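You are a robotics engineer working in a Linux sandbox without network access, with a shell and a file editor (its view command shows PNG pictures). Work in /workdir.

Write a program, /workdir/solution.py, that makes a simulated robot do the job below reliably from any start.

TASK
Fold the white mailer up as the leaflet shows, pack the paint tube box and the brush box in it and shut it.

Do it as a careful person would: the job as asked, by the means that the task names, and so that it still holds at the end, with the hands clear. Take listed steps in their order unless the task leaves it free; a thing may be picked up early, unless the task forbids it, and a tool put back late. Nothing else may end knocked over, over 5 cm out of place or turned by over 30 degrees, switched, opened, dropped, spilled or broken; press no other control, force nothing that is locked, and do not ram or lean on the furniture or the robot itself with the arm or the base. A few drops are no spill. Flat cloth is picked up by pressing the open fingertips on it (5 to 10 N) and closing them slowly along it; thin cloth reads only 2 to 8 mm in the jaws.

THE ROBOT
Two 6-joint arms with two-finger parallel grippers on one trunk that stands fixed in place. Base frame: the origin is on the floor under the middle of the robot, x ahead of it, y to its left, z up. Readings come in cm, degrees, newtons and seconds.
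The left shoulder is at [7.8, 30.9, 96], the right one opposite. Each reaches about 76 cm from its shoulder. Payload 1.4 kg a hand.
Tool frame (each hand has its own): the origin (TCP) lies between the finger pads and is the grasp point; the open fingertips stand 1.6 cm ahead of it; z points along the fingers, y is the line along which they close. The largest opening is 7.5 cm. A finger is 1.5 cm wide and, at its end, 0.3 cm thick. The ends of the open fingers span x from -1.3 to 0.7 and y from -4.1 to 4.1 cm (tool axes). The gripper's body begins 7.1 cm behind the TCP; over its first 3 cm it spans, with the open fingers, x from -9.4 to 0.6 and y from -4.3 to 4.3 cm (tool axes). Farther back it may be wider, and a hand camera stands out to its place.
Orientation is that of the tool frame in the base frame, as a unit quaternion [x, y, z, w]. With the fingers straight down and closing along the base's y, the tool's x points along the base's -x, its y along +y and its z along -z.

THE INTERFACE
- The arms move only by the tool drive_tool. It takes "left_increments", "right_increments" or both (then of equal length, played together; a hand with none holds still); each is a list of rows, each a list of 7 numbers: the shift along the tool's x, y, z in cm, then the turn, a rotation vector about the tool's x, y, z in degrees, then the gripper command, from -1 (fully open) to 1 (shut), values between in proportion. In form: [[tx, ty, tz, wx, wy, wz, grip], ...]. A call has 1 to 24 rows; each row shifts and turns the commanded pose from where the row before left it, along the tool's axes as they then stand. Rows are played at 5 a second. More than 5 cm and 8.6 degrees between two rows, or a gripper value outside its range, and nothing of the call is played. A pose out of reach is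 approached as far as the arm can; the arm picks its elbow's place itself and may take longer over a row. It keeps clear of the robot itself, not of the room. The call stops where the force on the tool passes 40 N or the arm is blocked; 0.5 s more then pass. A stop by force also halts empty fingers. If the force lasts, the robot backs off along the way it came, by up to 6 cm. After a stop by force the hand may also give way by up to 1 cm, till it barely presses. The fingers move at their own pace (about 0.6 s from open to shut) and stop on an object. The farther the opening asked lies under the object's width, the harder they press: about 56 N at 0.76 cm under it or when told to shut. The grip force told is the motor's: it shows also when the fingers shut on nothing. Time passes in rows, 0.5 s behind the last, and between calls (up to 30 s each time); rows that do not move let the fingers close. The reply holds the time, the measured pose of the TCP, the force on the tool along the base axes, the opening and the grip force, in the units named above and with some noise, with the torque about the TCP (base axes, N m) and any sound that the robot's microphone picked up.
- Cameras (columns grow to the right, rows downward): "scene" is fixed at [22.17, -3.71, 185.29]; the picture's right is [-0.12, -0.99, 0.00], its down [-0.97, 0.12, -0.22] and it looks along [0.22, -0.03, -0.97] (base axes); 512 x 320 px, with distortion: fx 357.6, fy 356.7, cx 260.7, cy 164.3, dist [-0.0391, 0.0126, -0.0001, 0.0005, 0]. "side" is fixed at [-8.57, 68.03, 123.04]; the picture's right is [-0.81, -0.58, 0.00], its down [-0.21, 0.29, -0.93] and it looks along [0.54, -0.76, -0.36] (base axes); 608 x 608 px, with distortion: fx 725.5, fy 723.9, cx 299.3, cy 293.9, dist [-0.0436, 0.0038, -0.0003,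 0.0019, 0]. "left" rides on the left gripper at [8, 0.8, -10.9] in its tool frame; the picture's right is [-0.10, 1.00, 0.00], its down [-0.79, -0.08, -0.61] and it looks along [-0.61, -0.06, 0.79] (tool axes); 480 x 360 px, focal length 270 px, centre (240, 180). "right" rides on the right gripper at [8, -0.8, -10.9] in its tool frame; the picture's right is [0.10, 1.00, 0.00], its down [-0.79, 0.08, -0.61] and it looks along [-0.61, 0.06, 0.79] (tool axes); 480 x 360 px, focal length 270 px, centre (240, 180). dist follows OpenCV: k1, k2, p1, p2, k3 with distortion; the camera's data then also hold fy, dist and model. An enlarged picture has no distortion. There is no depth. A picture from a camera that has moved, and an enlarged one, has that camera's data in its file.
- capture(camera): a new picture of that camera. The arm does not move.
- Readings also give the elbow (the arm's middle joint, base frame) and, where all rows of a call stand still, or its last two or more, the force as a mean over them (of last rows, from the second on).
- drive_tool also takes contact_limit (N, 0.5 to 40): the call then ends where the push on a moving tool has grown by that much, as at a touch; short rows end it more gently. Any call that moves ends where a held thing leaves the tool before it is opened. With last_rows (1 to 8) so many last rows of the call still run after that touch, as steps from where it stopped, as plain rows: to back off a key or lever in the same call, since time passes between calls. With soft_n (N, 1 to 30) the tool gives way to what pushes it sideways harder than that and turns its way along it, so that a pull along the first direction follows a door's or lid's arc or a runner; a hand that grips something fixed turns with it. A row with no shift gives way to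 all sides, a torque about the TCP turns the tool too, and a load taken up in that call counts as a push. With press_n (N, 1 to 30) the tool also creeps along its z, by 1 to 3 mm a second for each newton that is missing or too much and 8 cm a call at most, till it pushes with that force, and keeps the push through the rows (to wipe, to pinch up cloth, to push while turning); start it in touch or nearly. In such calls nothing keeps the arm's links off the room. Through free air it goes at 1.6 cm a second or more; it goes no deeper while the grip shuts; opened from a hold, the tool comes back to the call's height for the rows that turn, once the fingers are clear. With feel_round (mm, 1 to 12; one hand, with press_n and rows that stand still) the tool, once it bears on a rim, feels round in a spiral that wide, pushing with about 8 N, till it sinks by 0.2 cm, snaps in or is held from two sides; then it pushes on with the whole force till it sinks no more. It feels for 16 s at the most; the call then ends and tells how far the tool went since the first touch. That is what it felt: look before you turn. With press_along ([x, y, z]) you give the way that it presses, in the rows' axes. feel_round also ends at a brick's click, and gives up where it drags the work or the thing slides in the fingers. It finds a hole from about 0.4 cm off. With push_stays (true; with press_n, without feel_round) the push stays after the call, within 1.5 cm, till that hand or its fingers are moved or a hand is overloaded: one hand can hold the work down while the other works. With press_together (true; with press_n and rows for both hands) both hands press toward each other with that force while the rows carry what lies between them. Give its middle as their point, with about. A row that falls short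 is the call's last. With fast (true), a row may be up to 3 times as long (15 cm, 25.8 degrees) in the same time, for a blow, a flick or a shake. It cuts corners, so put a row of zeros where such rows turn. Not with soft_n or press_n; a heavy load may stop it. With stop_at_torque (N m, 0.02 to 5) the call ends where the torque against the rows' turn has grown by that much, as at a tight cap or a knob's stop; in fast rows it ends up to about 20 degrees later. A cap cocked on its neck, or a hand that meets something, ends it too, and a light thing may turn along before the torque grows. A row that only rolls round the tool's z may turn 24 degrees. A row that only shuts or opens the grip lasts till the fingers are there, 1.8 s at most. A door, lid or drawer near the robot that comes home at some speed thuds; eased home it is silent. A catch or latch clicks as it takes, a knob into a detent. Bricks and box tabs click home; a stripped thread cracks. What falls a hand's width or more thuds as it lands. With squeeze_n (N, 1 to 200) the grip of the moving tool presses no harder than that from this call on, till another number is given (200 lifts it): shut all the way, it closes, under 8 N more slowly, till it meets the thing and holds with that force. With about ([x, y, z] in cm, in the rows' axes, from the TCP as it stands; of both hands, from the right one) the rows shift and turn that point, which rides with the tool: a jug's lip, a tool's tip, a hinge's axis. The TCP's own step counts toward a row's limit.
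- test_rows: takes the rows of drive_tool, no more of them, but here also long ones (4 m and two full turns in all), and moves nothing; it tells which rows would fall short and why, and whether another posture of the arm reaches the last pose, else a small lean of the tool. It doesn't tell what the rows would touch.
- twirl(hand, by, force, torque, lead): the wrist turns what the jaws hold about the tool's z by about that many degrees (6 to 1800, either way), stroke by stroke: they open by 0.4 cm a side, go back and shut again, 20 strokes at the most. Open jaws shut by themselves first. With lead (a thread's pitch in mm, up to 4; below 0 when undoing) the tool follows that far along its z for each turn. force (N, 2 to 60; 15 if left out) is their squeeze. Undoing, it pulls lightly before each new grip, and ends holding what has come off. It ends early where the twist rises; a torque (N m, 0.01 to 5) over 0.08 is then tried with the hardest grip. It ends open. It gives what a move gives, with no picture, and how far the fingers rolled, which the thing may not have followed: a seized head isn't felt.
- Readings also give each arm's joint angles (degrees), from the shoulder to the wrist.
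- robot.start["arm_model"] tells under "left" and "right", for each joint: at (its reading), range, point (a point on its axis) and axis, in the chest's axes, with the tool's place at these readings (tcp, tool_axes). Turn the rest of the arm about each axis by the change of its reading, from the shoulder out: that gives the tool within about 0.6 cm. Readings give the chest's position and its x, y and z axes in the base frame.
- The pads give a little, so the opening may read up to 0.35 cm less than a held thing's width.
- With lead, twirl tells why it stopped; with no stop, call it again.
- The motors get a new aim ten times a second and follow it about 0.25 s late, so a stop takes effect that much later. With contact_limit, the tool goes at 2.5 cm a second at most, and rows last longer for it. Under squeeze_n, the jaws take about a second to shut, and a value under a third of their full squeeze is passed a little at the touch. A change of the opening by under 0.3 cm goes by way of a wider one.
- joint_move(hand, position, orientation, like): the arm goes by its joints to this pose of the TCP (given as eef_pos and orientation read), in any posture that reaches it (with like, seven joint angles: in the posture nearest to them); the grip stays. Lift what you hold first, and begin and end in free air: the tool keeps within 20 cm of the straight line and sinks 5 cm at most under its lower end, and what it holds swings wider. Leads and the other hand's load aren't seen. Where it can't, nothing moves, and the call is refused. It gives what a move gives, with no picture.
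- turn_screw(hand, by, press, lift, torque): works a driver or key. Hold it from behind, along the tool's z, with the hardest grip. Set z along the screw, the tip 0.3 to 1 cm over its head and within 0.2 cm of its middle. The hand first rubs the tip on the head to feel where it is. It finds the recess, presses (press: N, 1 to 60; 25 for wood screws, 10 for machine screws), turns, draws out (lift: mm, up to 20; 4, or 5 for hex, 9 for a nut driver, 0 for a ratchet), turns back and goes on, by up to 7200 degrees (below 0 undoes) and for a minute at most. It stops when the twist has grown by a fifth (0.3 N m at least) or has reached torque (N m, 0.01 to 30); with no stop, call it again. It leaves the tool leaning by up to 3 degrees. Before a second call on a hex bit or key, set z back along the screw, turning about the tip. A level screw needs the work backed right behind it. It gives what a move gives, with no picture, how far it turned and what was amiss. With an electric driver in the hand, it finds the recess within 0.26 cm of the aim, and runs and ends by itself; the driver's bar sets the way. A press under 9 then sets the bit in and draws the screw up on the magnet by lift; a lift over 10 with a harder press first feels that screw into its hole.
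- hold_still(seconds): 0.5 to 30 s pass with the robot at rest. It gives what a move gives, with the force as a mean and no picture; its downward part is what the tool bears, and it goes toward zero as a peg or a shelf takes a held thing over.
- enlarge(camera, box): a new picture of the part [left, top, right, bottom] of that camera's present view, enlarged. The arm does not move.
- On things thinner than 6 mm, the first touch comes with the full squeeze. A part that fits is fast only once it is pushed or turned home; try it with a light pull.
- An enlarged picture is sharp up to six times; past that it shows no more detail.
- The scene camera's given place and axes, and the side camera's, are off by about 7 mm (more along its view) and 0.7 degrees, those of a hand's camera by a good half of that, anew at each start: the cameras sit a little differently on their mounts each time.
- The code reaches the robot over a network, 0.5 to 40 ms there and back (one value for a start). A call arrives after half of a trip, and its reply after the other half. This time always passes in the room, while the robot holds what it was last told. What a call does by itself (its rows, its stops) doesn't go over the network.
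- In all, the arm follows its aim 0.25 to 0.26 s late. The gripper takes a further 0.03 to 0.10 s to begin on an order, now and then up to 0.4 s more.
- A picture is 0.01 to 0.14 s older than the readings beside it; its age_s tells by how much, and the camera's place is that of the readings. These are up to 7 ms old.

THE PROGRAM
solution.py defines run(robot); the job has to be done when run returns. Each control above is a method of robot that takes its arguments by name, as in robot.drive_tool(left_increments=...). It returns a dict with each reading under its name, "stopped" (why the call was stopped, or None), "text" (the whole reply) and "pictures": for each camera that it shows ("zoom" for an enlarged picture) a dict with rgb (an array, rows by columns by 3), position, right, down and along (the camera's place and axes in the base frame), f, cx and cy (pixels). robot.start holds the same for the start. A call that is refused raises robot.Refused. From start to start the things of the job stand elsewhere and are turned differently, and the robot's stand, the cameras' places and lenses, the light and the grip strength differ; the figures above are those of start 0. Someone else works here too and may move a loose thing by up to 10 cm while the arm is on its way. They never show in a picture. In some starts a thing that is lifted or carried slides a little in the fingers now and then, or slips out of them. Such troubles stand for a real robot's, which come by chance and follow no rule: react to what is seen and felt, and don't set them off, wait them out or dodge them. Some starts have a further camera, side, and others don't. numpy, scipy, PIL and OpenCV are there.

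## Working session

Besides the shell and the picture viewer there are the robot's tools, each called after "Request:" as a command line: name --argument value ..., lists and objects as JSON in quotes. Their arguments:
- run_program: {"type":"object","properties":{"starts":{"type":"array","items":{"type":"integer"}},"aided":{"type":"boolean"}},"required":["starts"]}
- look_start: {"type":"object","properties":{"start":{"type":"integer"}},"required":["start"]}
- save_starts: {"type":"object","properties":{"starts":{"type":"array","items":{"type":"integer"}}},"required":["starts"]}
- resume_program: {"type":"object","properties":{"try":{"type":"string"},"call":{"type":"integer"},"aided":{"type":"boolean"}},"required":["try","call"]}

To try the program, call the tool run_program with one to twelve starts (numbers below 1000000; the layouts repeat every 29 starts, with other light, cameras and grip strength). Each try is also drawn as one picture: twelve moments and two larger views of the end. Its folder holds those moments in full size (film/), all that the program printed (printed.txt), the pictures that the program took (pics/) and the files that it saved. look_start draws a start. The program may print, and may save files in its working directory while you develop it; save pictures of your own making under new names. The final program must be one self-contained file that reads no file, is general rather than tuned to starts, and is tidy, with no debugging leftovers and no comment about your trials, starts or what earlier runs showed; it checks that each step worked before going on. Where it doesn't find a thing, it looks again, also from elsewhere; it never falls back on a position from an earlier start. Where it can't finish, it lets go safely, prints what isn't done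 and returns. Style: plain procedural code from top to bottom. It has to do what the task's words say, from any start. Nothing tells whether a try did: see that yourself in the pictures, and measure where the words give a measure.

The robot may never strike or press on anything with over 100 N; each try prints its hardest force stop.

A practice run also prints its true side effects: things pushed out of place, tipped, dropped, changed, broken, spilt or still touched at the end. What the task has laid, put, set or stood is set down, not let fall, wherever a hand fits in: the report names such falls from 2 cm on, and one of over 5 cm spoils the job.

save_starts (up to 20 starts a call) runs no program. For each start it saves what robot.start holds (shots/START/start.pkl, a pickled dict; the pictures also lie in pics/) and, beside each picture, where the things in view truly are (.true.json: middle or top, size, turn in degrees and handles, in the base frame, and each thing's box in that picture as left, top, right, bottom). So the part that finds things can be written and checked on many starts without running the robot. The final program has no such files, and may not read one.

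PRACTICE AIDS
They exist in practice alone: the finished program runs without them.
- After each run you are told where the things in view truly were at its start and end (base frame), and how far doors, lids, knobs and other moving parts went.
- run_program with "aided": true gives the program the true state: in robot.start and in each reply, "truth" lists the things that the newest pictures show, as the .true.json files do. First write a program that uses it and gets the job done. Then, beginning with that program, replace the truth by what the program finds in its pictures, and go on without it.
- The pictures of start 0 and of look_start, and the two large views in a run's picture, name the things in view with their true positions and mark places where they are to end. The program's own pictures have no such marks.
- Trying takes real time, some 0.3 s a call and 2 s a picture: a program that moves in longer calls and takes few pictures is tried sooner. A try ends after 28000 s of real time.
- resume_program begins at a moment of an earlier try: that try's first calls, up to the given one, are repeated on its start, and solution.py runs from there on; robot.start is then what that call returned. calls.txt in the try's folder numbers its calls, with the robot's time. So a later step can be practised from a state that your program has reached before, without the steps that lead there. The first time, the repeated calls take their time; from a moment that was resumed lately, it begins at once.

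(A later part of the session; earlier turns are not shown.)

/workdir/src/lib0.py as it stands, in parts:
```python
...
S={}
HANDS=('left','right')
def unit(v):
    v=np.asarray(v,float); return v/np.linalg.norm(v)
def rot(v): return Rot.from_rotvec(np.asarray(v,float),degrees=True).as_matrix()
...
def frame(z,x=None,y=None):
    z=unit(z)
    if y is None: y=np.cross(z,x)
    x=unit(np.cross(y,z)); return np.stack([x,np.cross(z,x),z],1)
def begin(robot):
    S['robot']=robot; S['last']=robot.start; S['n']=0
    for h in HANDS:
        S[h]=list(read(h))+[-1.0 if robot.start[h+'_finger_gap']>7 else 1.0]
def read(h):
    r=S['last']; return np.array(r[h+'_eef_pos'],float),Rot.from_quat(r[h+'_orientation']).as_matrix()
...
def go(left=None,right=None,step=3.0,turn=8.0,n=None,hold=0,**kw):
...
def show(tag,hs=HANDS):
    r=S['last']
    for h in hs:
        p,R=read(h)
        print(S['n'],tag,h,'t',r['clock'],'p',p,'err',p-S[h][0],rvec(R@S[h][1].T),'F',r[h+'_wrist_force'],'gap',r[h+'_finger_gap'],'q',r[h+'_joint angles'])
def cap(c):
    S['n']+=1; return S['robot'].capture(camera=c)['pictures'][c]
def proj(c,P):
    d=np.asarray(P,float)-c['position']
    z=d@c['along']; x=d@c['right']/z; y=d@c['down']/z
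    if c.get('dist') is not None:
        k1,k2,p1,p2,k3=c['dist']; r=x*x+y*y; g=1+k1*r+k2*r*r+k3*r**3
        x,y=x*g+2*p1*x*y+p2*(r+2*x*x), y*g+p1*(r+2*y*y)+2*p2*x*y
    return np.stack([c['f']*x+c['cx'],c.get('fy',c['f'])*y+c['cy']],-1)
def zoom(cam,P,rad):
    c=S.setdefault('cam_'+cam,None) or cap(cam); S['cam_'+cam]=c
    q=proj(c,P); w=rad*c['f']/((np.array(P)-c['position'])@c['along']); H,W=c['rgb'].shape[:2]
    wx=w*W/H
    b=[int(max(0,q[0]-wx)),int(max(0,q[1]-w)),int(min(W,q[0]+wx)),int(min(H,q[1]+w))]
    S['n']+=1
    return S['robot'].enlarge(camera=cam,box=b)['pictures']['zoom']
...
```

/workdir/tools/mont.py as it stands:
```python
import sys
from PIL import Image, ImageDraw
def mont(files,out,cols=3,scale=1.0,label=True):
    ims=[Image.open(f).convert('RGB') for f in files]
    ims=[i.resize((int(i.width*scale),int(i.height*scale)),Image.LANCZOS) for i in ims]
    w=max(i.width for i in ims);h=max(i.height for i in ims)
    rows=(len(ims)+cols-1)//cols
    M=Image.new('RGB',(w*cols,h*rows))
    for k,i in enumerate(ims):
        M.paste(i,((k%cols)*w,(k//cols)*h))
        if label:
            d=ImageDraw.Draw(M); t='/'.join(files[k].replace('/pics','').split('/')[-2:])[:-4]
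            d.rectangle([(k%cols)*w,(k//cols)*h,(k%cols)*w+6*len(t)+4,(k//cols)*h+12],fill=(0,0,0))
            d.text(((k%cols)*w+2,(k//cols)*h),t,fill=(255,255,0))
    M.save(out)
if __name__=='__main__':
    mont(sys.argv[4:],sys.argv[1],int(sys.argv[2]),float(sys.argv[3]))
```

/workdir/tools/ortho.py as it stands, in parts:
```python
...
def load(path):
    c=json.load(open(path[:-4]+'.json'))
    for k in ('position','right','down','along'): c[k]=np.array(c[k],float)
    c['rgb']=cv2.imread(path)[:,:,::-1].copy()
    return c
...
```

Request:
run_program --starts '[0]'

```text
start 0: the program ran to its end; ended at 25 s after 30 calls; force stops 0; side effects: none; picture: runs/004_start0/film.png
truly, at the start (base frame, cm): white mailer middle [41.1, -4.9, 74.1], turned -91.0 degrees; paint tube box middle [55.9, -25.3, 76.0], turned -133.0 degrees; white mailer inside top [41.5, -4.9, 74.3], turned -91.0 degrees; brush box middle [56.6, 11.4, 75.5], turned -61.0 degrees; white mailer right inner wall middle [40.9, -21.2, 74.1], turned to 0.0 degrees (shut 90.0, open 0.0); white mailer left inner wall middle [41.3, 11.4, 74.1], turned to -0.0 degrees (shut 90.0, open 0.0); white mailer left wall top middle [41.2, 8.7, 74.1], turned to -0.0 degrees (shut 90.0, open 0.0); white mailer right wall top middle [40.9, -18.5, 74.1], turned to -0.0 degrees (shut 90.0, open 0.0)
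truly, at the end (base frame, cm): white mailer middle [41.1, -4.9, 74.1], turned -91.0 degrees; paint tube box middle [55.9, -25.3, 76.0], turned -133.0 degrees; white mailer inside top [41.5, -4.9, 74.3], turned -91.0 degrees; brush box middle [56.6, 11.4, 75.5], turned -61.0 degrees; white mailer right front ear middle [34.3, -14.6, 74.1], turned to -0.0 degrees (shut 90.0, open 0.0); white mailer front wall middle [34.3, -4.8, 74.1], turned to 0.0 degrees (shut 90.0, open 0.0); white mailer right outer wall middle [40.9, -15.7, 74.1], turned to -0.0 degrees (shut 90.0, open 0.0); white mailer right wall top middle [40.9, -18.5, 74.1], turned to -0.0 degrees (shut 90.0, open 0.0); white mailer right inner wall middle [40.9, -21.2, 74.1], turned to 0.0 degrees (shut 90.0, open 0.0); white mailer left front ear middle [34.5, 5.1, 74.1], turned to -0.0 degrees (shut 90.0, open 0.0); white mailer right back ear middle [47.6, -14.8, 74.1], turned to 0.0 degrees (shut 90.0, open 0.0); white mailer back wall middle [47.9, -5.0, 74.1], turned to -0.0 degrees (shut 90.0, open 0.0); white mailer left outer wall middle [41.2, 5.9, 74.1], turned to -0.0 degrees (shut 90.0, open 0.0); white mailer left wall top middle [41.2, 8.7, 74.1], turned to -0.0 degrees (shut 90.0, open 0.0); white mailer left back ear middle [47.9, 4.9, 74.1], turned to 0.0 degrees (shut 90.0, open 0.0); white mailer left inner wall middle [41.3, 11.4, 74.1], turned to -0.0 degrees (shut 90.0, open 0.0)
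truly, parts that move: white mailer right inner wall turns from 90 (shut) to 0 (open) degrees: 0 at the start, 0 to 0 on the way, 0 at the end; white mailer left inner wall turns from 90 (shut) to 0 (open) degrees: -0 at the start, -0 to -0 on the way, -0 at the end; white mailer left wall top turns from 90 (shut) to 0 (open) degrees: -0 at the start, -0 to -0 on the way, -0 at the end; white mailer right wall top turns from 90 (shut) to 0 (open) degrees: -0 at the start, -0 to -0 on the way, -0 at the end; white mailer back wall turns from 90 (shut) to 0 (open) degrees: -0 at the start, -0 to -0 on the way, -0 at the end; white mailer front wall turns from 90 (shut) to 0 (open) degrees: 0 at the start, 0 to 0 on the way, 0 at the end; white mailer right outer wall turns from 90 (shut) to 0 (open) degrees: -0 at the start, -0 to -0 on the way, -0 at the end; white mailer right back ear turns from 90 (shut) to 0 (open) degrees: 0 at the start, 0 to 0 on the way, 0 at the end
.1, 0.0, 52.2, 78.1, 89.7, 31.5]
5 small right t 7.2 p [42.24 -4.98 90.29] err [-0.06  0.02  0.29] [ 0.57 -0.46  0.  ] F [-2.6, -1.4, -0.3] gap 7.5 q [31.5, 50.1, 0.0, 50.4, 78.8, 89.7, 31.5]
6 small right t 8.0 p [42.51 -4.97 90.35] err [-0.09  0.03  0.35] [ 0.46 -0.34 -0.11] F [-1.7, -0.8, -0.4] gap 7.5 q [31.3, 51.1, 0.0, 48.5, 79.8, 89.7, 31.5]
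7 small right t 8.7 p [42.75 -4.87 90.39] err [-0.15  0.13  0.39] [ 0.46 -0.34 -0.23] F [-2.1, -2.5, 0.2] gap 7.5 q [31.3, 52.2, 0.0, 46.5, 80.8, 89.7, 31.5]
8 small right t 9.4 p [43.04 -4.79 90.32] err [-0.16  0.21  0.32] [ 0.57 -0.34 -0.23] F [-1.6, -1.2, 0.0] gap 7.5 q [31.2, 53.1, 0.0, 44.9, 81.4, 89.7, 31.4]
9 small right t 10.2 p [43.   -4.76 90.19] err [-0.2   0.24  0.49] [ 0.46 -0.34 -0.23] F [-1.1, -0.6, -0.8] gap 7.5 q [31.2, 53.3, 0.0, 44.9, 81.3, 89.7, 31.5]
10 small right t 10.9 p [43.19 -4.7  90.11] err [-0.01  0.3   0.71] [ 0.69 -0.69 -0.23] F [0.9, 1.1, 1.4] gap 7.5 q [31.2, 53.3, 0.0, 45.0, 80.8, 89.7, 31.5]
11 small right t 11.7 p [43.12 -4.61 89.77] err [-0.08  0.39  0.67] [ 0.69 -0.57 -0.11] F [2.0, 0.9, 0.6] gap 7.5 q [31.3, 53.3, 0.0, 45.8, 80.1, 89.7, 31.5]
12 small right t 12.4 p [43.14 -4.7  89.43] err [-0.06  0.3   0.63] [ 0.57 -0.46 -0.23] F [0.8, 0.7, 1.5] gap 7.5 q [31.2, 53.3, 0.0, 46.6, 79.4, 89.7, 31.5]
17.33759593963623
19.475990772247314
15 b right t 13.3 p [44.4  -3.83 89.44] err [-10.6  -13.83  -2.56] [  0.58  -0.3  -32.48] F [-1.2, -2.1, -0.6] gap 7.5 q [31.6, 61.7, 0.0, 30.7, 86.9, 89.8, 29.0]
18 b right t 15.7 p [44.09 -3.47 88.49] err [-10.91 -13.47  -3.51] [ -0.63   0.69 -30.92] F [1.8, 0.9, -0.1] gap 7.5 q [29.4, 46.0, 0.0, 61.9, 73.0, 89.9, 95.4]
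20 b right t 17.7 p [44.04 -3.51 88.46] err [-10.96 -13.51  -3.54] [ -0.41   0.62 -31.43] F [-0.3, 1.1, 0.2] gap 0.0 q [29.4, 45.5, 0.0, 62.9, 72.3, 89.9, 95.8]
23 b right t 20.6 p [30.45 -9.9  89.22] err [-14.55  -4.9   -2.78] [-11.89   7.43 -35.66] F [0.6, -0.5, 1.3] gap 7.49 q [13.1, 23.1, 0.0, 171.3, -86.8, 49.9, 81.8]
26 b right t 22.2 p [ 30.35 -10.08  89.  ] err [-14.65  -5.08  -3.  ] [  8.43  66.95 -39.06] F [0.1, 0.0, -1.1] gap 7.49 q [14.4, 12.4, 0.0, 171.4, -76.2, 51.2, 54.0]
28 b right t 23.8 p [30.47 -9.88 89.3 ] err [-14.53  -4.88  -2.7 ] [-10.99  11.57 -36.2 ] F [0.0, 0.2, 0.9] gap 7.49 q [13.0, 23.6, 0.0, 171.4, -86.9, 49.9, 85.6]
29 b right t 24.7 p [30.56 -9.96 89.5 ] err [-14.44  -4.96  -2.5 ] [-34.21 -67.86 -20.92] F [-1.1, 0.6, 1.3] gap 7.49 q [12.8, 24.5, 0.0, 171.4, -87.4, 49.6, 92.6]
43.497153997421265
```

```bash
cd /workdir; head -30 runs/004_start0/printed.txt; cat runs/004_start0/calls.txt | cut -c1-250; ls runs/004_start0/pics runs/004_start0/film
```

```text
1 a left t 4.3 p [28.04 43.66 98.24] err [ 0.01 -0.01  0.  ] [ 0.11  0.   -0.11] F [0.3, 0.2, 0.6] gap 7.49 q [-26.9, 5.4, 0.0, 98.5, 76.0, 90.7, -26.9]
1 a right t 4.3 p [41.98 -5.13 90.32] err [-0.02 -0.13  0.32] [ 0.57 -0.46  0.  ] F [-2.0, -0.8, 0.4] gap 7.5 q [31.5, 49.1, 0.0, 52.2, 78.1, 89.7, 31.6]
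clock: 4.3
left_eef_pos: [28.04, 43.66, 98.24]
left_orientation: [0.0, 1.0, 0.006, -0.002]
left_wrist_force: [0.3, 0.2, 0.6]
left_ft_torque: [0.02, 0.0, -0.01]
left_finger_gap: 7.49
left_grip_force: 0.0
left_joint angles: [-26.9, 5.4, 0.0, 98.5, 76.0, 90.7, -26.9]
left_elbow: [10.28, 31.77, 122.27]
right_eef_pos: [41.98, -5.13, 90.32]
right_orientation: [0.0, 1.0, 0.005, 0.004]
right_wrist_force: [-2.0, -0.8, 0.4]
right_ft_torque: [0.01, -0.01, 0.0]
right_finger_gap: 7.5
right_grip_force: 0.1
right_joint angles: [31.5, 49.1, 0.0, 52.2, 78.1, 89.7, 31.6]
right_elbow: [24.68, -18.51, 113.33]
right joints allow a turn about the tool's z of: [80.0, -150.0]
chest position: [0.0, -0.01, 96.0]
chest axes: [[1.0, 0.0, 0.0], [0.0, 1.0, 0.0], [0.0, 0.0, 1.0]] [] 5.005077362060547
2 still right t 5.0 p [41.98 -5.11 90.34] err [-0.02 -0.11  0.34] [ 0.57 -0.46  0.  ] F [-2.1, -1.7, -0.5] gap 7.5 q [31.5, 49.1, 0.0, 52.2, 78.1, 89.7, 31.5]
3 still right t 5.7 p [41.98 -5.11 90.34] err [-0.02 -0.11  0.34] [ 0.57 -0.46  0.  ] F [-2.6, -1.6, -0.6] gap 7.5 q [31.5, 49.1, 0.0, 52.2, 78.1, 89.7, 31.5]
4 still right t 6.5 p [41.99 -5.1  90.34] err [-0.01 -0.1   0.34] [ 0.57 -0.46  0.  ] F [-2.0, -1.6, -0.9] gap 7.5 q [31.5, 49.1, 0.0, 52.2, 78.1, 89.7, 31.5]
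5 small right t 7.2 p [42.24 -4.98 90.29] err [-0.06  0.02  0.29] [ 0.57 -0.46  0.  ] F [-2.6, -1.4, -0.3] gap 7.5 q [31.5, 50.1, 0.0, 50.4, 78.8, 89.7, 31.5]
6 small right t 8.0 p [42.51 -4.97 90.35] err [-0.09  0.03  0.35] [ 0.46 -0.34 -0.11] F [-1.7, -0.8, -0.4] gap 7.5 q [31.3, 51.1, 0.0, 48.5, 79.8, 89.7, 31.5]
7 small right t 8.7 p [42.75 -4.87 90.39] err [-0.15  0.13  0.39] [ 0.46 -0.34 -0.23] F [-2.1, -2.5, 0.2] gap 7.5 q [31.3, 52.2, 0.0, 46.5, 80.8, 89.7, 31.5]
8 small right t 9.4 p [43.04 -4.79 90.32] err [-0.16  0.21  0.32] [ 0.57 -0.34 -0.23] F [-1.6, -1.2, 0.0] gap 7.5 q [31.2, 53.1, 0.0, 44.9, 81.4, 89.7, 31.4]
9 small right t 10.2 p [43.   -4.76 90.19] err [-0.2   0.24  0.49] [ 0.46 -0.34 -0.23] F [-1.1, -0.6, -0.8] gap 7.5 q [31.2, 53.3, 0.0, 44.9, 81.3, 89.7, 31.5]
1 4.3 s drive_tool
2 5.0 s drive_tool
3 5.7 s drive_tool
4 6.5 s drive_tool
5 7.2 s drive_tool
6 8.0 s drive_tool
7 8.7 s drive_tool
8 9.4 s drive_tool
9 10.2 s drive_tool
10 10.9 s drive_tool
11 11.7 s drive_tool
12 12.4 s drive_tool
13 12.4 s capture
14 12.5 s capture
15 13.3 s drive_tool
16 13.3 s capture
17 13.3 s enlarge
18 15.7 s drive_tool
19 15.8 s enlarge
20 17.7 s drive_tool
21 17.8 s enlarge
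22 17.8 s capture
23 20.6 s drive_tool
24 20.6 s capture
25 20.6 s enlarge
26 22.2 s drive_tool
27 22.2 s enlarge
28 23.8 s drive_tool
29 24.7 s drive_tool
30 24.7 s enlarge
runs/004_start0/film:
00_0s.png
01_0s.png
02_6s.png
03_6s.png
04_11s.png
05_11s.png
06_18s.png
07_18s.png
08_21s.png
09_21s.png
10_25s.png
11_25s.png

runs/004_start0/pics:
000_left.json
000_left.png
000_right.json
000_right.png
000_scene.json
000_scene.png
000_side.json
000_side.png
015_right.json
015_right.png
016_side.json
016_side.png
018_side.json
018_side.png
019_zoom.json
019_zoom.png
021_zoom.json
021_zoom.png
024_zoom.json
024_zoom.png
025_right.json
025_right.png
027_scene.json
027_scene.png
028_zoom.json
028_zoom.png
030_zoom.json
030_zoom.png
033_zoom.json
033_zoom.png
```

View /workdir/runs/004_start0/film.png

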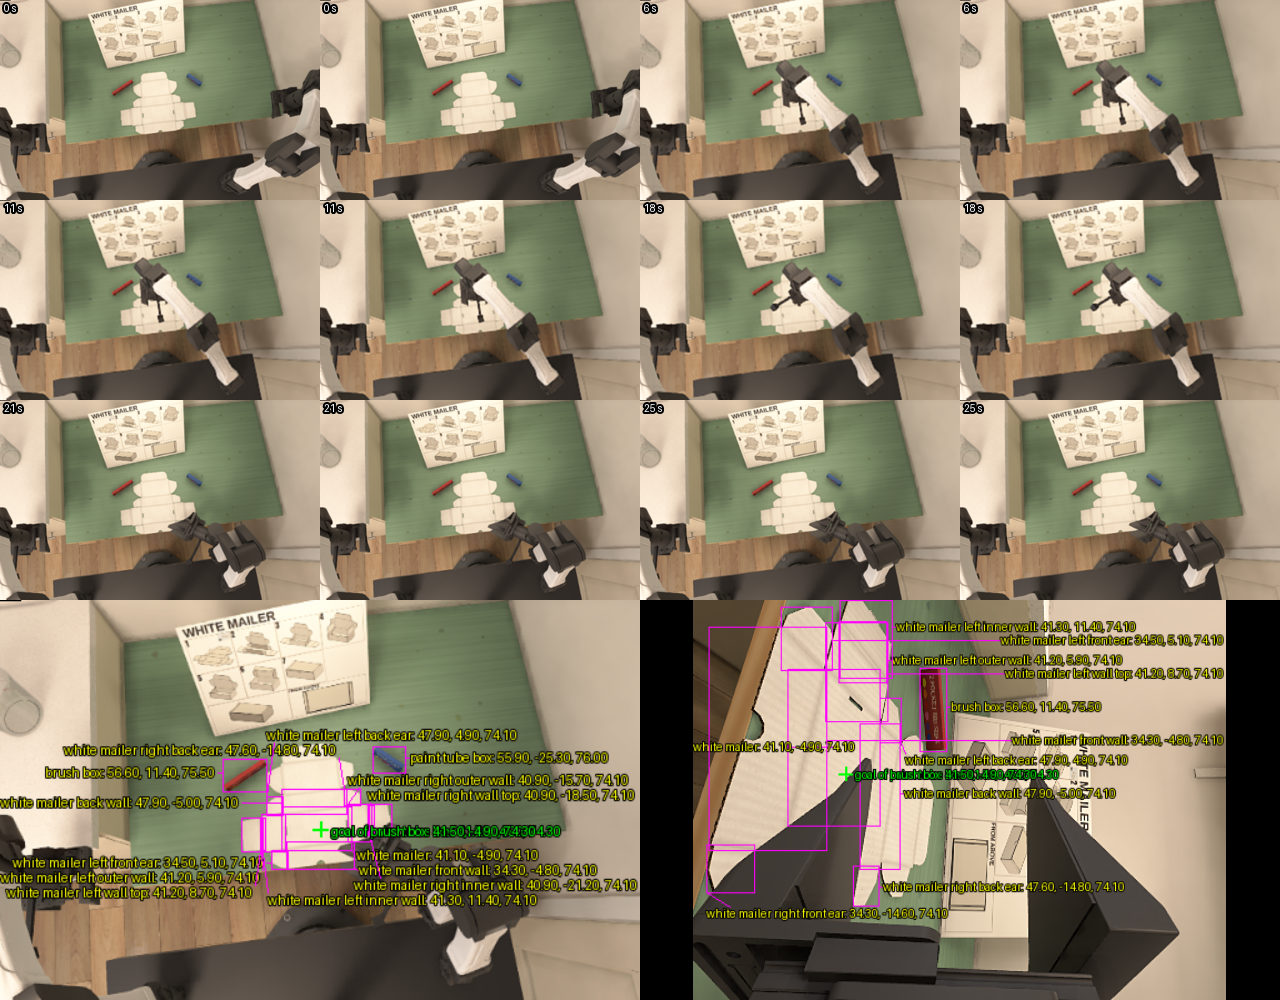

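```bash
cd /workdir; python3 tools/mont.py v/a.png 3 1.05 runs/004_start0/pics/{015_right,016_side,021_zoom,024_zoom,025_right,028_zoom}.png
```

```text
(no output)
```

View /workdir/v/a.png

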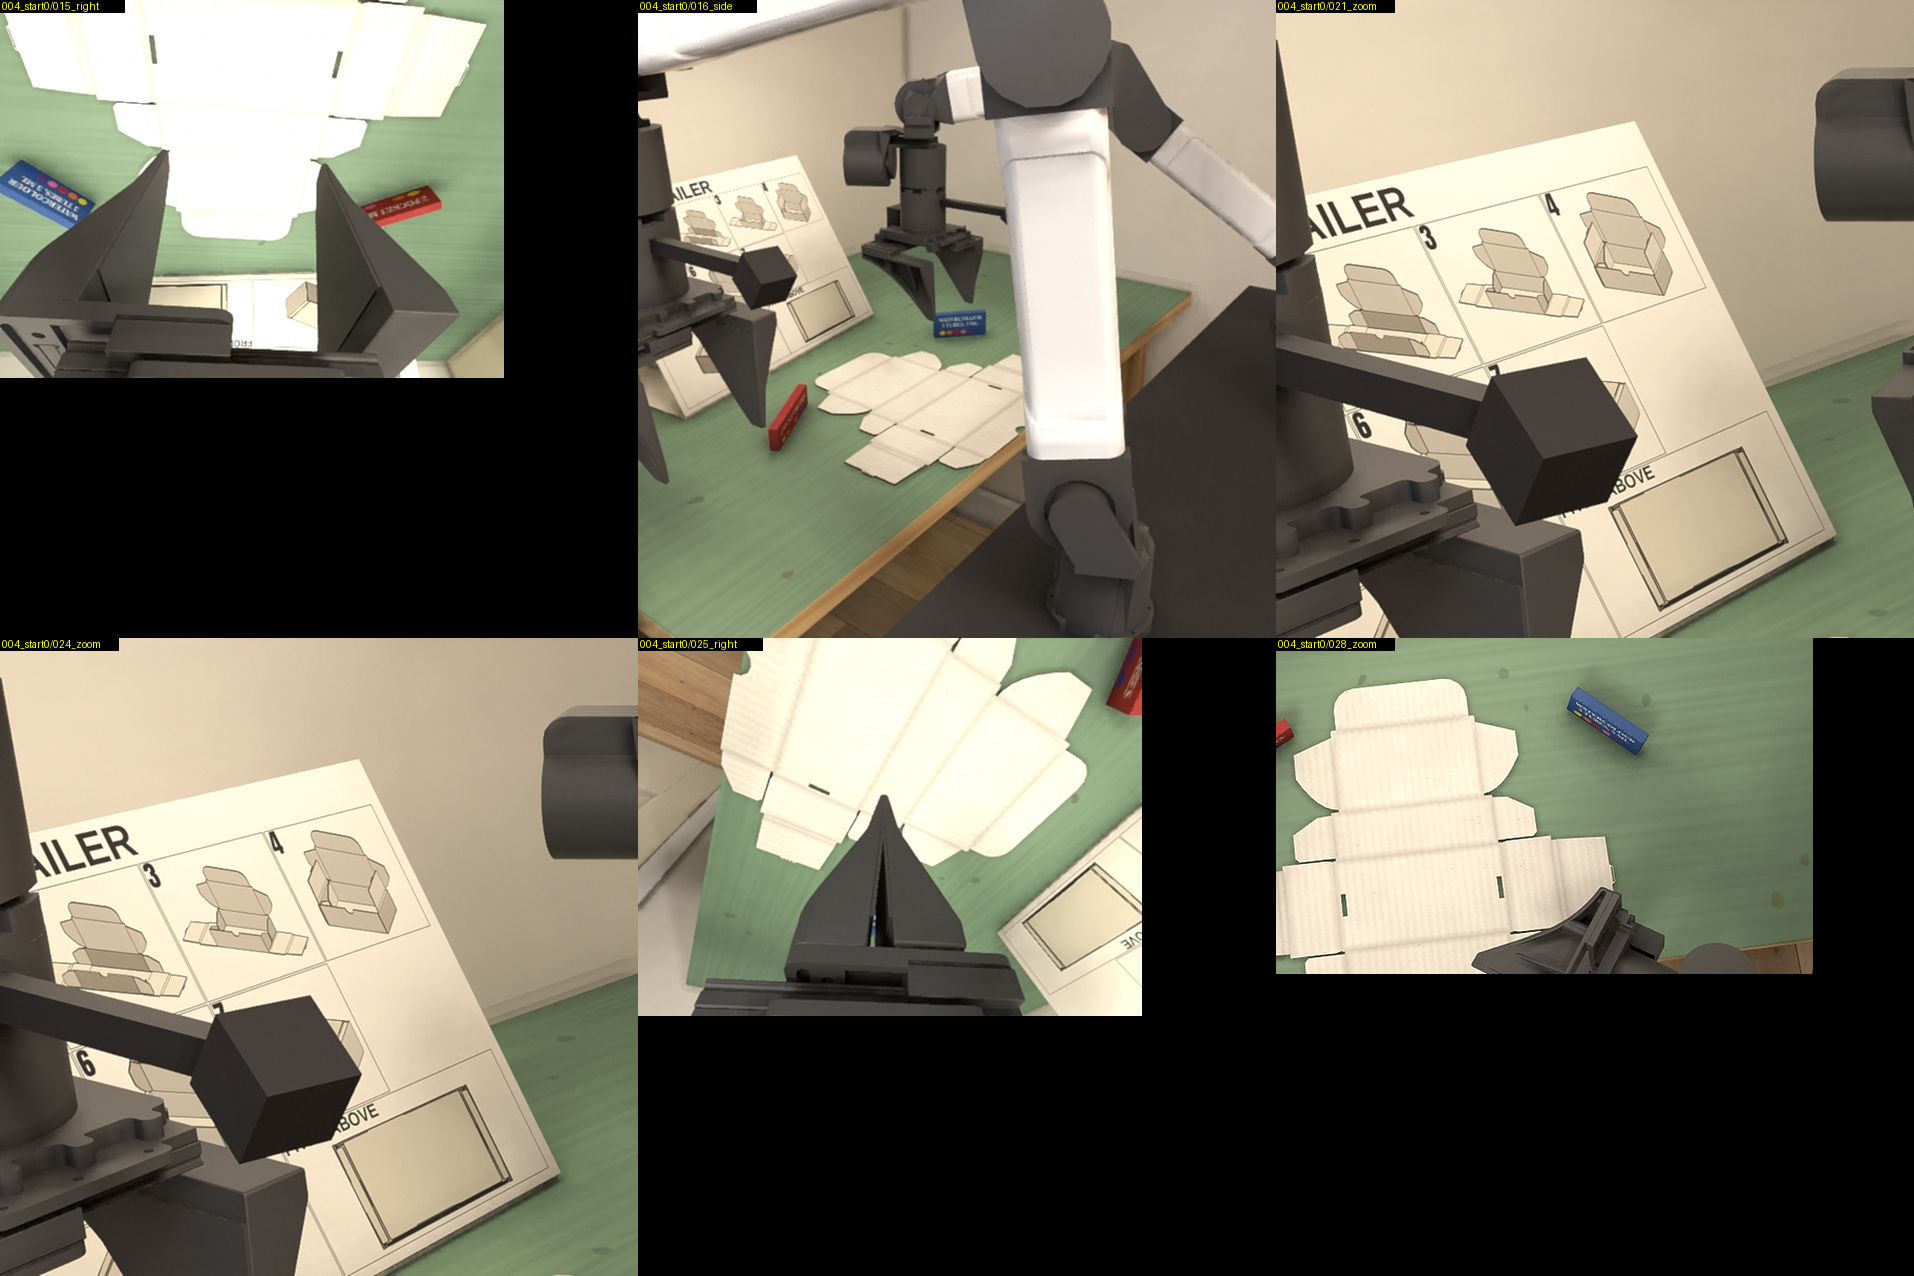

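```bash
cd /workdir; cat > src/kin.py <<'E'
LIM=np.array([[-148,173],[-88,118],[2,175],[-88,88],[2,178],[-118,118]],float)
def ik(h,p,R):
    s=1 if h=='left' else -1
    W=np.asarray(p,float)-4.45*R[:,0]-16.62*R[:,2]-[6,30*s,96]
    yaw=np.arctan2(W[1],W[0]); e=np.array([np.cos(yaw),np.sin(yaw),0]); n=np.array([-e[1],e[0],0])
    z=R[:,2]; a=np.arctan2(z@e,z[2])%(2*np.pi); d=np.sin(a)*e+[0,0,np.cos(a)]
    r,hh=(W-7.4*d)@e-2.0,(W-7.4*d)[2]
    L=np.hypot(r,hh); c=(L*L-26.4**2-25.22**2)/(2*26.4*25.22)
    el=np.arccos(np.clip(c,-1,1))
    q2=np.arctan2(r,hh)-np.arctan2(25.22*np.sin(el),26.4+25.22*np.cos(el))
    q4=np.degrees(el)+13.77; q2=np.degrees(q2)
    x0=np.cross(n,d); q7=np.degrees(np.arctan2(R[:,0]@np.cross(z,x0),R[:,0]@x0))
    q=np.array([-s*np.degrees(yaw),q2,q4,np.degrees(a)-q2-q4,90+s*np.degrees(np.arcsin(z@n)),-s*q7])
    m=min((q-LIM[:,0]).min(),(LIM[:,1]-q).min(),(51.62-L)*10)
    return q,m
E
cat > src/vis0.py <<'E'
HALF=[(-9.27,1.08),(-9.27,8.02),(-9.02,8.02),(-8.95,9.45),(-7.5,11.95),(-5.15,11.95),(-4.75,11.55),(-4.75,8.3),None,(-4.53,9.0),(-4.53,13.25),(-4.12,13.25),(-3.8,18.55),(-1.0,18.55),None,(1.0,18.55),(3.8,18.55),(4.12,13.25),(4.53,13.25),(4.53,9.0),None,(4.75,8.3),(4.75,11.55),(5.15,11.95),(7.5,11.95),(8.95,9.45),(9.02,8.02),None,(9.6,7.7),(9.95,8.5),(11.2,9.95),(13.1,11.2),(15.7,11.2),(17.05,7.27),(17.8,7.27),(17.8,6.73),(19.9,6.73),(21.4,6.1),(22.05,4.6),(22.05,0)]
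E
python3 - <<'E'
exec(open('src/lib0.py').read()); exec(open('src/kin.py').read())
import pickle
for i in (0,2,4):
    s=pickle.load(open(f'shots/{i}/start.pkl','rb')); S['last']=s
    for h in HANDS: print(ik(h,*read(h)),s[h+'_joint angles'])
print(ik('right',[30.45,-9.9,89.22],rot([-11.89,7.43,-35.66])@frame([0,1,0],x=[-1,0,0])),[13.1, 23.1, 0.0, 171.3, -86.8, 49.9, 81.8])
E
```

```text
(array([-26.98,   5.57,  98.28,  76.1 ,  90.61, -26.86]), np.float64(11.90281698700467)) [-27.0, 5.4, 0.0, 98.5, 76.0, 90.7, -26.9]
(array([-41.79,  23.97,  81.33,  74.15,  90.44, -41.56]), np.float64(13.847716529382865)) [-41.8, 23.8, 0.0, 81.5, 74.0, 90.5, -41.6]
(array([13.66,  9.75, 91.05, 78.73, 89.52, 13.55]), np.float64(9.268818271340862)) [13.7, 9.7, 0.0, 91.1, 78.7, 89.5, 13.5]
(array([-23.2 ,   6.2 ,  99.98,  73.84,  90.51, -23.2 ]), np.float64(14.157620562330052)) [-23.2, 6.0, 0.0, 100.2, 73.8, 90.5, -23.2]
(array([12.65,  9.22, 84.67, 85.8 , 90.19, 12.65]), np.float64(2.200712682969467)) [12.7, 9.1, 0.0, 84.8, 85.8, 90.2, 12.6]
(array([-23.19,  25.19,  80.17,  73.91,  90.56, -22.84]), np.float64(14.08949331789239)) [-23.2, 25.2, 0.0, 80.2, 74.0, 90.6, -22.9]
(array([ 12.98,  23.2 , 171.26, -86.83,  49.78,  81.82]), np.float64(1.1692114394963937)) [13.1, 23.1, 0.0, 171.3, -86.8, 49.9, 81.8]
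```

```bash
cd /workdir; cat > src/vis0.py <<'E'
from scipy.optimize import least_squares
def mirror(P): return [(u,-v) for u,v in P[::-1]]
def both(P): return P+mirror(P)
EAR=[(4.75,8.0),(4.75,11.55),(5.15,11.95),(7.5,11.95),(8.95,9.45),(9.02,8.0)]
PANELS={'floor':(None,None,None,both([(-4.4,8.3),(4.4,8.3)])),
 'front':('floor',(-4.4,0),(0,1),both([(-8.2,0.2),(-8.5,0.8),(-9.27,1.08),(-9.27,8.0),(-4.4,8.0)])),
 'back':('floor',(4.4,0),(0,-1),both([(4.4,8.0),(9.3,8.0)])),
 'lid':('back',(9.3,0),(0,-1),both([(9.3,7.27),(17.8,7.27)])),
 'tuck':('lid',(17.8,0),(0,-1),both([(17.8,6.73),(19.9,6.73),(20.7,6.6),(21.4,6.1),(21.9,5.4),(22.05,4.6)]))}
for _s,_n in ((1,'L'),(-1,'R')):
    _f=(lambda P:P) if _s>0 else mirror
    PANELS['fear'+_n]=('front',(0,8.0*_s),(_s,0),_f([(-u,v) for u,v in EAR[::-1]]))
    PANELS['bear'+_n]=('back',(0,8.0*_s),(_s,0),_f(EAR))
    PANELS['outer'+_n]=('floor',(0,8.3*_s),(_s,0),_f([(-4.4,8.3),(-4.53,9.0),(-4.53,13.25),(4.53,13.25),(4.53,9.0),(4.4,8.3)]))
    PANELS['top'+_n]=('outer'+_n,(0,13.25*_s),(_s,0),_f([(-4.12,13.25),(-4.1,13.9),(4.1,13.9),(4.12,13.25)]))
    PANELS['inner'+_n]=('top'+_n,(0,13.9*_s),(_s,0),_f([(-4.1,13.9),(-3.8,18.55),(-1.1,18.55),(-0.85,18.85),(0.85,18.85),(1.1,18.55),(3.8,18.55),(4.1,13.9)]))
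    PANELS['wing'+_n]=('lid',(0,7.27*_s),(_s,0),_f([(9.55,7.27),(9.62,7.75),(9.95,8.5),(10.5,9.25),(11.2,9.95),(12.1,10.6),(13.1,11.2),(15.7,11.2),(17.05,7.27)]))
SLOTS=[[(-1.08,7.88),(-1.08,7.42),(1.08,7.42),(1.08,7.88)]]
SLOTS.append(mirror(SLOTS[0]))
def place(ang):
    T={'floor':(np.eye(3),np.array([0,0,.15]))}
    for k,(par,pt,ax,_) in PANELS.items():
        if par:
            R,t=T[par]; Q=rot(np.array([*ax,0.])*ang.get(k,0)); c=np.array([*pt,0.])
            T[k]=(R@Q,t+R@(c-Q@c))
    return T
def inside(P,q):
    P=np.array(P); a=P[:,None]; b=np.roll(P,-1,0)[:,None]
    cr=(a[...,1]>q[:,1])!=(b[...,1]>q[:,1])
    x=a[...,0]+(q[:,1]-a[...,1])*(b[...,0]-a[...,0])/np.where(cr,b[...,1]-a[...,1],1)
    return (cr&(q[:,0]<x)).sum(0)%2==1
def samples(step=0.35):
    out={}
    for k,(par,_,_,P) in PANELS.items():
        rows=[]
        for Q in [P]+(SLOTS if par is None else []):
            Q=np.array(Q,float)
            for a,b in zip(Q,np.roll(Q,-1,0)):
                L=np.linalg.norm(b-a); d=(b-a)/L; n=max(1,int(L/step))
                for t in (np.arange(n)+.5)/n:
                    if L>1.2 and min(t,1-t)*L<.2: continue
                    rows.append([*(a+t*(b-a)),-d[1],d[0]])
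        rows=np.array(rows); free=np.ones(len(rows),bool)
        for k2 in PANELS:
            if k2!=k and (PANELS[k2][0]==k or par==k2): free&=~inside(PANELS[k2][3],rows[:,:2]+.05*rows[:,2:])
        out[k]=rows[free]
    return out
EDGES=samples()
def seen_edges(ang,eye,names=None):
    T=place(ang); P=[];N=[];K=[];F=[]
    for k in names or PANELS:
        R,t=T[k]; e=EDGES[k]
        if not len(e): continue
        face=.15*np.sign((R.T@(eye-t))[2])
        f=np.c_[e[:,:2],np.full(len(e),face)]; p=f@R.T+t; ok=np.ones(len(e),bool)
        for k2 in PANELS:
            if k2==k: continue
            R2,t2=T[k2]; a=R2.T@(eye-t2); b=(p-t2)@R2
            for w in (-.14,.14):
                s=(w-a[2])/(b[:,2]-a[2]+1e-9)
                ok&=~((s>0)&(s<.995)&inside(PANELS[k2][3],(a+s[:,None]*(b-a))[:,:2]))
        P.append(p[ok]);N.append(np.c_[e[ok,2:],np.zeros(ok.sum())]@R.T);K+=[k]*ok.sum();F.append(f[ok])
    return np.vstack(P),np.vstack(N),np.array(K),np.vstack(F)
def grab(im,q):
    return cv2.remap(im,(q[...,0]-.5).astype(np.float32),(q[...,1]-.5).astype(np.float32),cv2.INTER_LINEAR,borderMode=cv2.BORDER_CONSTANT,borderValue=np.nan)
def cam_in(c,o,Rb):
    d=dict(c); d['position']=Rb.T@(c['position']-o)
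    for k in ('right','down','along'): d[k]=Rb.T@c[k]
    return d
def nudged(c,x,piv):
    Q=rot(x[3:6]); d=dict(c); d['position']=piv+Q@(c['position']-piv)+x[:3]
    for k in ('right','down','along'): d[k]=Q@c[k]
    return d
def fit_cam(c,ang,piv,names=None,ranges=(30,20,12,8,5,3,3),prior=(1,1,1,4,4,4),x0=None):
    im=c['rgb'].astype(np.float32); g=cv2.GaussianBlur(im[...,0]*.6+im[...,2]*.4,(0,0),.7)
    white=np.percentile(g,97)
    x=np.zeros(6) if x0 is None else np.array(x0,float)
    for r in ranges:
        cc=nudged(c,x,piv); P,N,K,_=seen_edges(ang,cc['position'],names)
        ok=(P-cc['position'])@cc['along']>2; P,N=P[ok],N[ok]
        q=proj(cc,P); t=proj(cc,P+.05*np.cross(N,[0,0,1])+1e-4)-q; n=proj(cc,P+.05*N)-q
        n=np.c_[-t[:,1],t[:,0]]*np.sign(-t[:,1]*n[:,0]+t[:,0]*n[:,1])[:,None]; n/=np.linalg.norm(n,axis=1)[:,None]
        s=np.arange(-r-2,r+2.01,.5); pr=grab(g,q[:,None]+s[None,:,None]*n[:,None])
        d=np.nan_to_num(pr[:,:-4]-pr[:,4:]); d*=np.nan_to_num(pr[:,:-4])>.6*white
        d=np.minimum(d,1e3)*(1-.5*np.abs(s[2:-2])/r)
        j=d.argmax(1).clip(1,d.shape[1]-2); i=np.arange(len(j)); best=d[i,j]
        off=s[2:-2][j]+.25*(d[i,j-1]-d[i,j+1])/(d[i,j-1]+d[i,j+1]-2*best-1e-6)
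        ok=(best>.08*white)&(np.abs(off)<r)&(np.nan_to_num(pr[i,np.minimum(j+9,len(s)-1)])>.33*white)|(best>.1*white)&(r<6)&(np.abs(off)<r)&(np.nan_to_num(pr[:,-1])>.3*white)
        P,n,m=P[ok],n[ok],(q+off[:,None]*n)[ok]
        sc=max(.5,r/6)
        def res(x):
            e=((proj(nudged(c,x,piv),P)-m)*n).sum(1)/sc
            return np.r_[e/np.sqrt(1+np.abs(e))*.5,x/np.array(prior)]
        x=least_squares(res,x,max_nfev=15).x
    e=((proj(nudged(c,x,piv),P)-m)*n).sum(1)
    return x,nudged(c,x,piv),(len(e),float(np.mean(np.abs(e)<1)),float(np.median(np.abs(e)))),m
def draw(c,ang,up=2,pts=None):
    im=cv2.resize(c['rgb'],None,fx=up,fy=up,interpolation=cv2.INTER_CUBIC)
    P=seen_edges(ang,c['position'])[0]; P=P[(P-c['position'])@c['along']>2]
    for q in proj(c,P): cv2.circle(im,(int(q[0]*up),int(q[1]*up)),1,(255,0,0),-1)
    if pts is not None:
        for q in pts: cv2.circle(im,(int(q[0]*up),int(q[1]*up)),1,(0,0,255),-1)
    return im
E
cat > tools/dev.py <<'E'
import json,glob,sys,os
for f in ('lib0','kin','vis0'): exec(open(f'/workdir/src/{f}.py').read())
def load(path):
    c=json.load(open(path[:-4]+'.json'))
    for k in ('position','right','down','along'): c[k]=np.array(c[k],float)
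    c['rgb']=cv2.imread(path)[:,:,::-1].copy()
    return c
def save(name,ims,cols=2):
    if not isinstance(ims,list): ims=[ims]
    h=max(i.shape[0] for i in ims); w=max(i.shape[1] for i in ims); cols=min(cols,len(ims))
    M=np.zeros((h*((len(ims)+cols-1)//cols),w*cols,3),np.uint8)
    for k,i in enumerate(ims): M[k//cols*h:k//cols*h+i.shape[0],k%cols*w:k%cols*w+i.shape[1]]=i
    cv2.imwrite('/workdir/v/'+name+'.png',M[:,:,::-1])
E
python3 - <<'E'
exec(open('tools/dev.py').read())
o=np.array([41.1,-4.9,74]); Rb=rot([0,0,-.7]); ims=[]
for n,tcp in (('004_start0/pics/015_right',[43.14,-4.7,89.43]),('004_start0/pics/025_right',[44.04,-3.51,88.46]),('003_start0/pics/006_zoom',[45,-5,74]),('003_start0/pics/011_zoom',[45,-5,74])):
    c=cam_in(load(f'runs/{n}.png'),o,Rb); t=time.time()
    x,cc,q,m=fit_cam(c,{},Rb.T@(tcp-o),prior=(1,1,1,4,4,4) if 'right' in n else (1,1,1,.7,.7,.7)); print(x,q,time.time()-t)
    ims.append(draw(cc,{},pts=m,up=1.8))
save('a',ims)
E
```

```text
[ 0.12  0.37 -0.78 -0.32  0.5  -1.75] (237, 0.9789029535864979, 0.09617814291486404) 0.6282074451446533
[ 0.43 -0.21 -0.87 -0.15 -0.   -1.58] (235, 1.0, 0.07514078686025709) 0.6517868041992188
[-0.77 -1.14 -0.92 -0.33  0.12 -0.4 ] (381, 0.9816272965879265, 0.08994980746285793) 0.5076851844787598
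[-0.74  0.17 -0.72  0.26  0.42 -0.12] (284, 0.9964788732394366, 0.10091936599614752) 0.543513298034668
```

View /workdir/v/a.png

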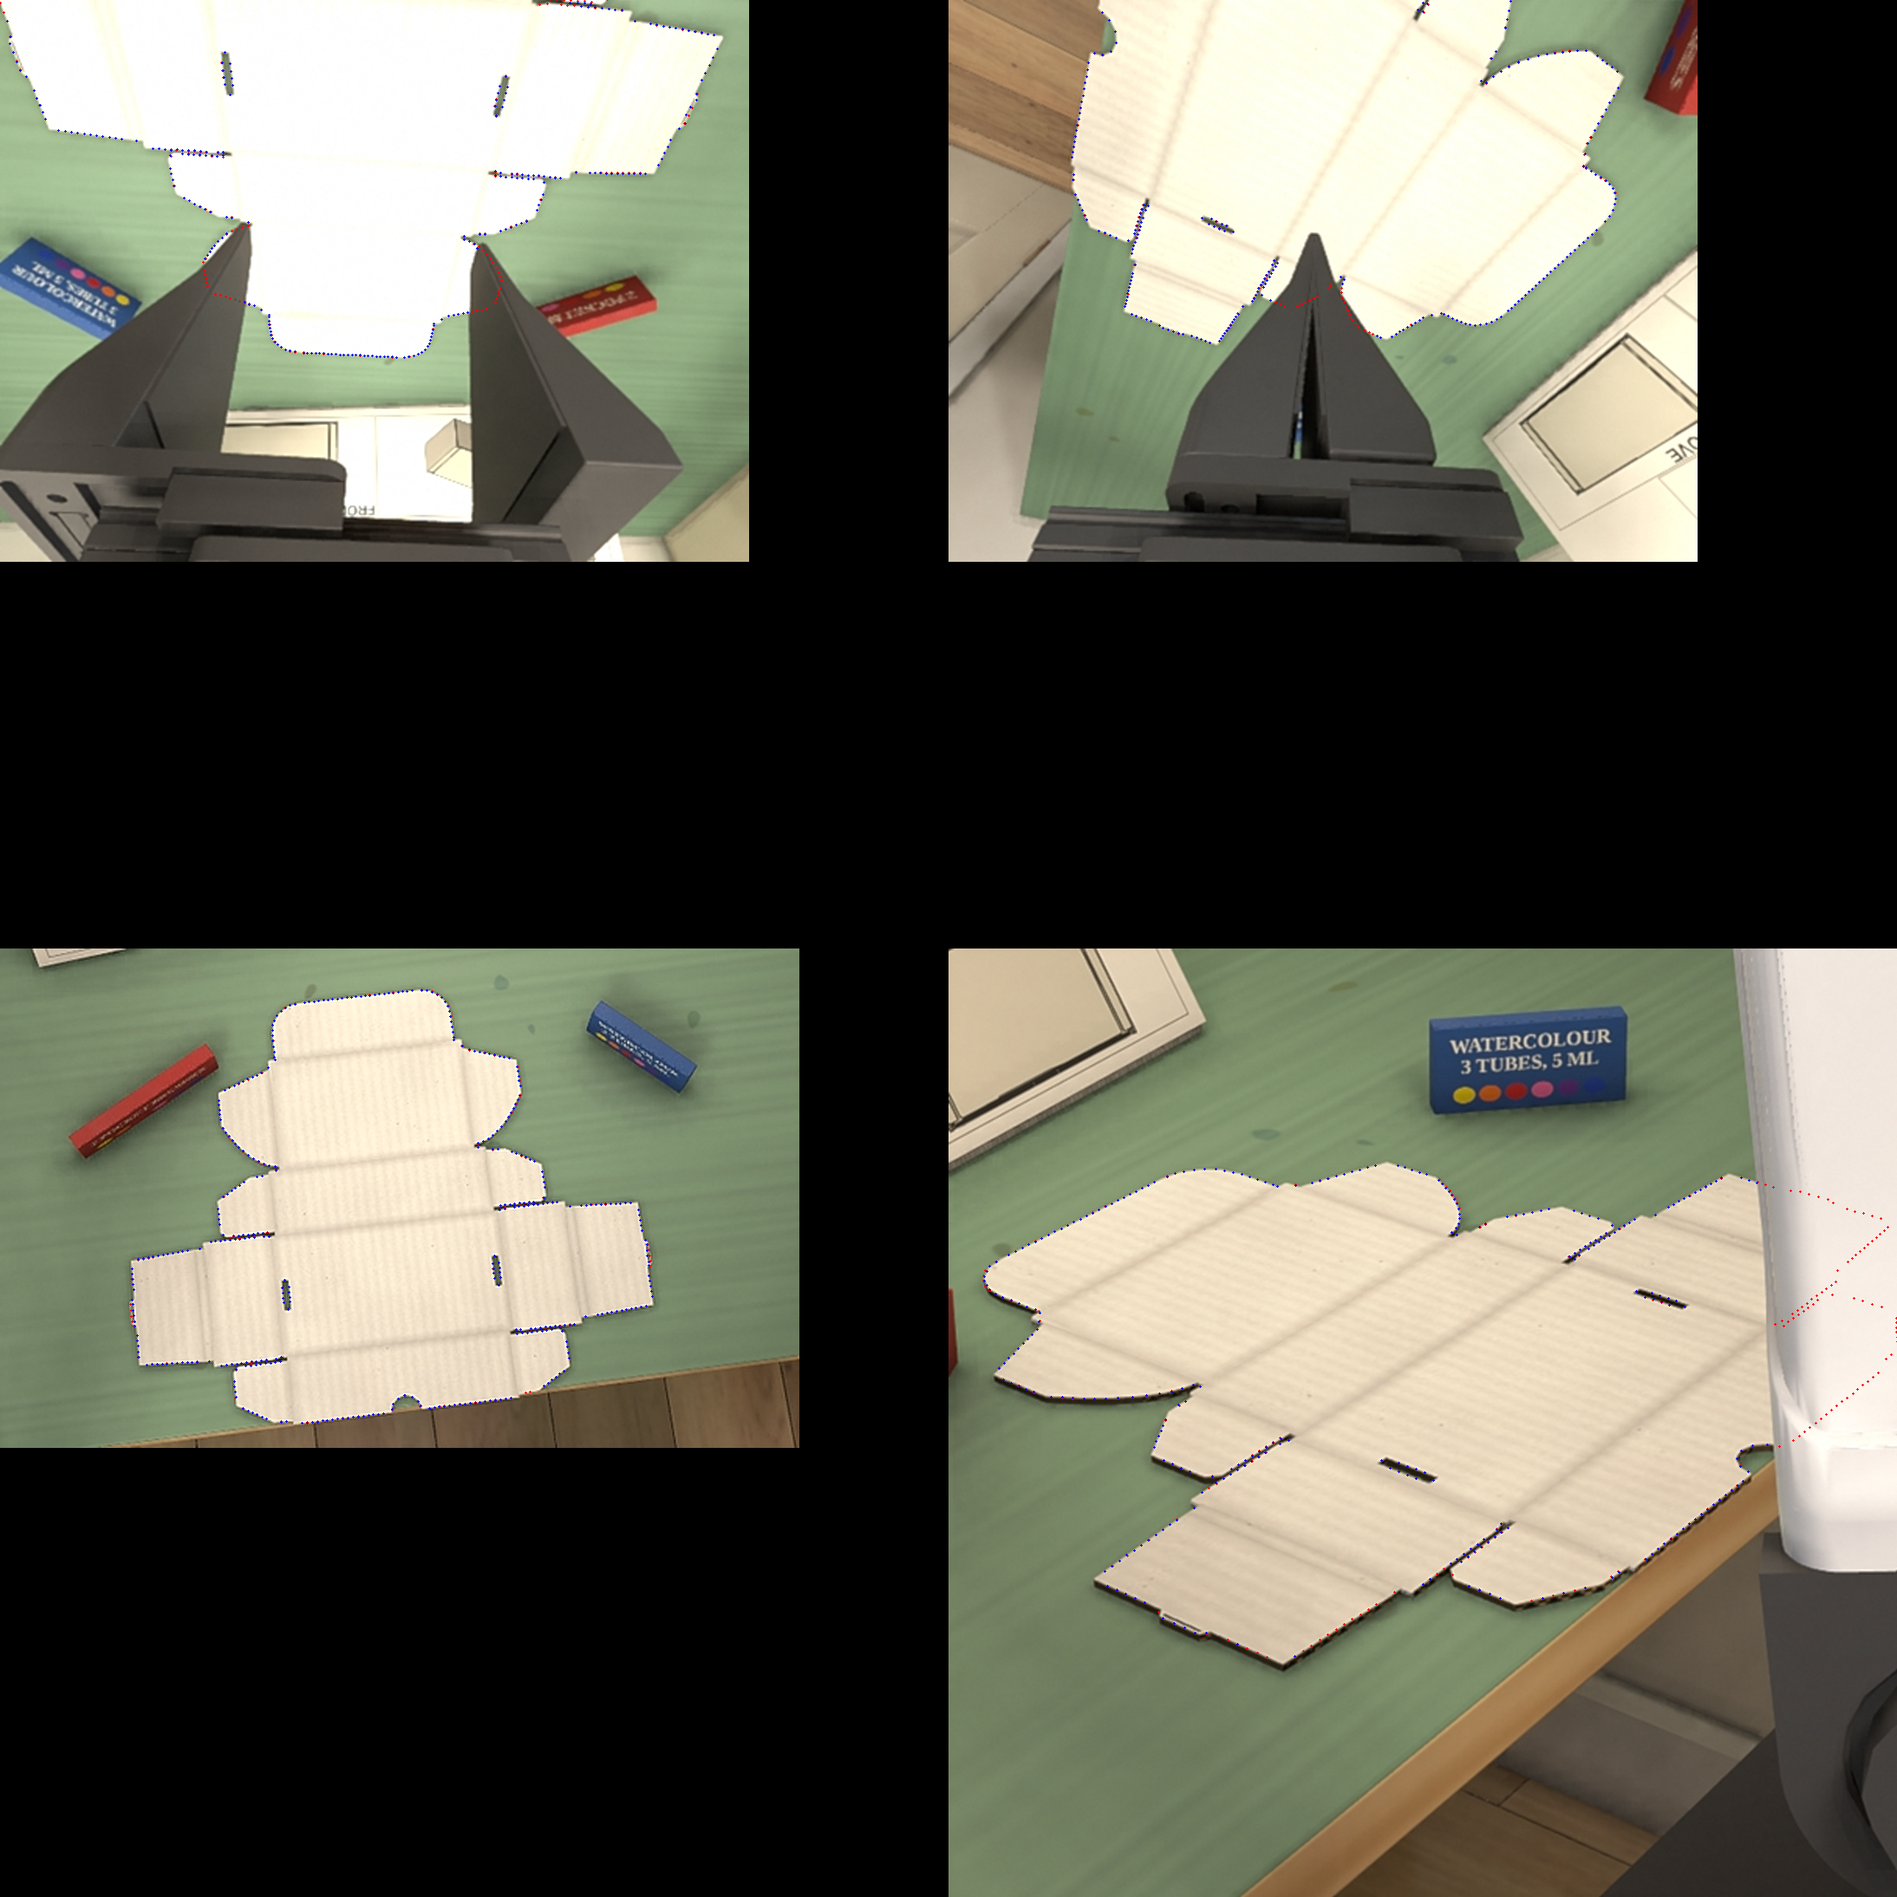

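```bash
cd /workdir; cat > src/e2.py <<'E'
def run(robot):
    begin(robot)
    cam=robot.start['pictures']['side']; S['cam_side']=cam
    p=np.array([33,39,100.]); d=unit(p-cam['position'])
    z=unit(np.array([0,0,-1])-d*(-d[2]))
    for name,R,g in (('y',frame(z,y=d),1),('x',frame(z,x=-d),1),('xo',frame(z,x=-d),-1)):
        if name=='y' and ik('left',p,R)[1]<0: R=frame(z,y=-d)
        print(ik('left',p,R))
        go(left=(p,R,g),hold=3); show(name,['left']); print(read('left')[1].tolist())
        zoom('side',p-5*R[:,2]-2*R[:,0],10); zoom('side',p,3.0)
        cap('left')
E
cat src/lib0.py src/kin.py src/e2.py > solution.py
```

```text
(no output)
```

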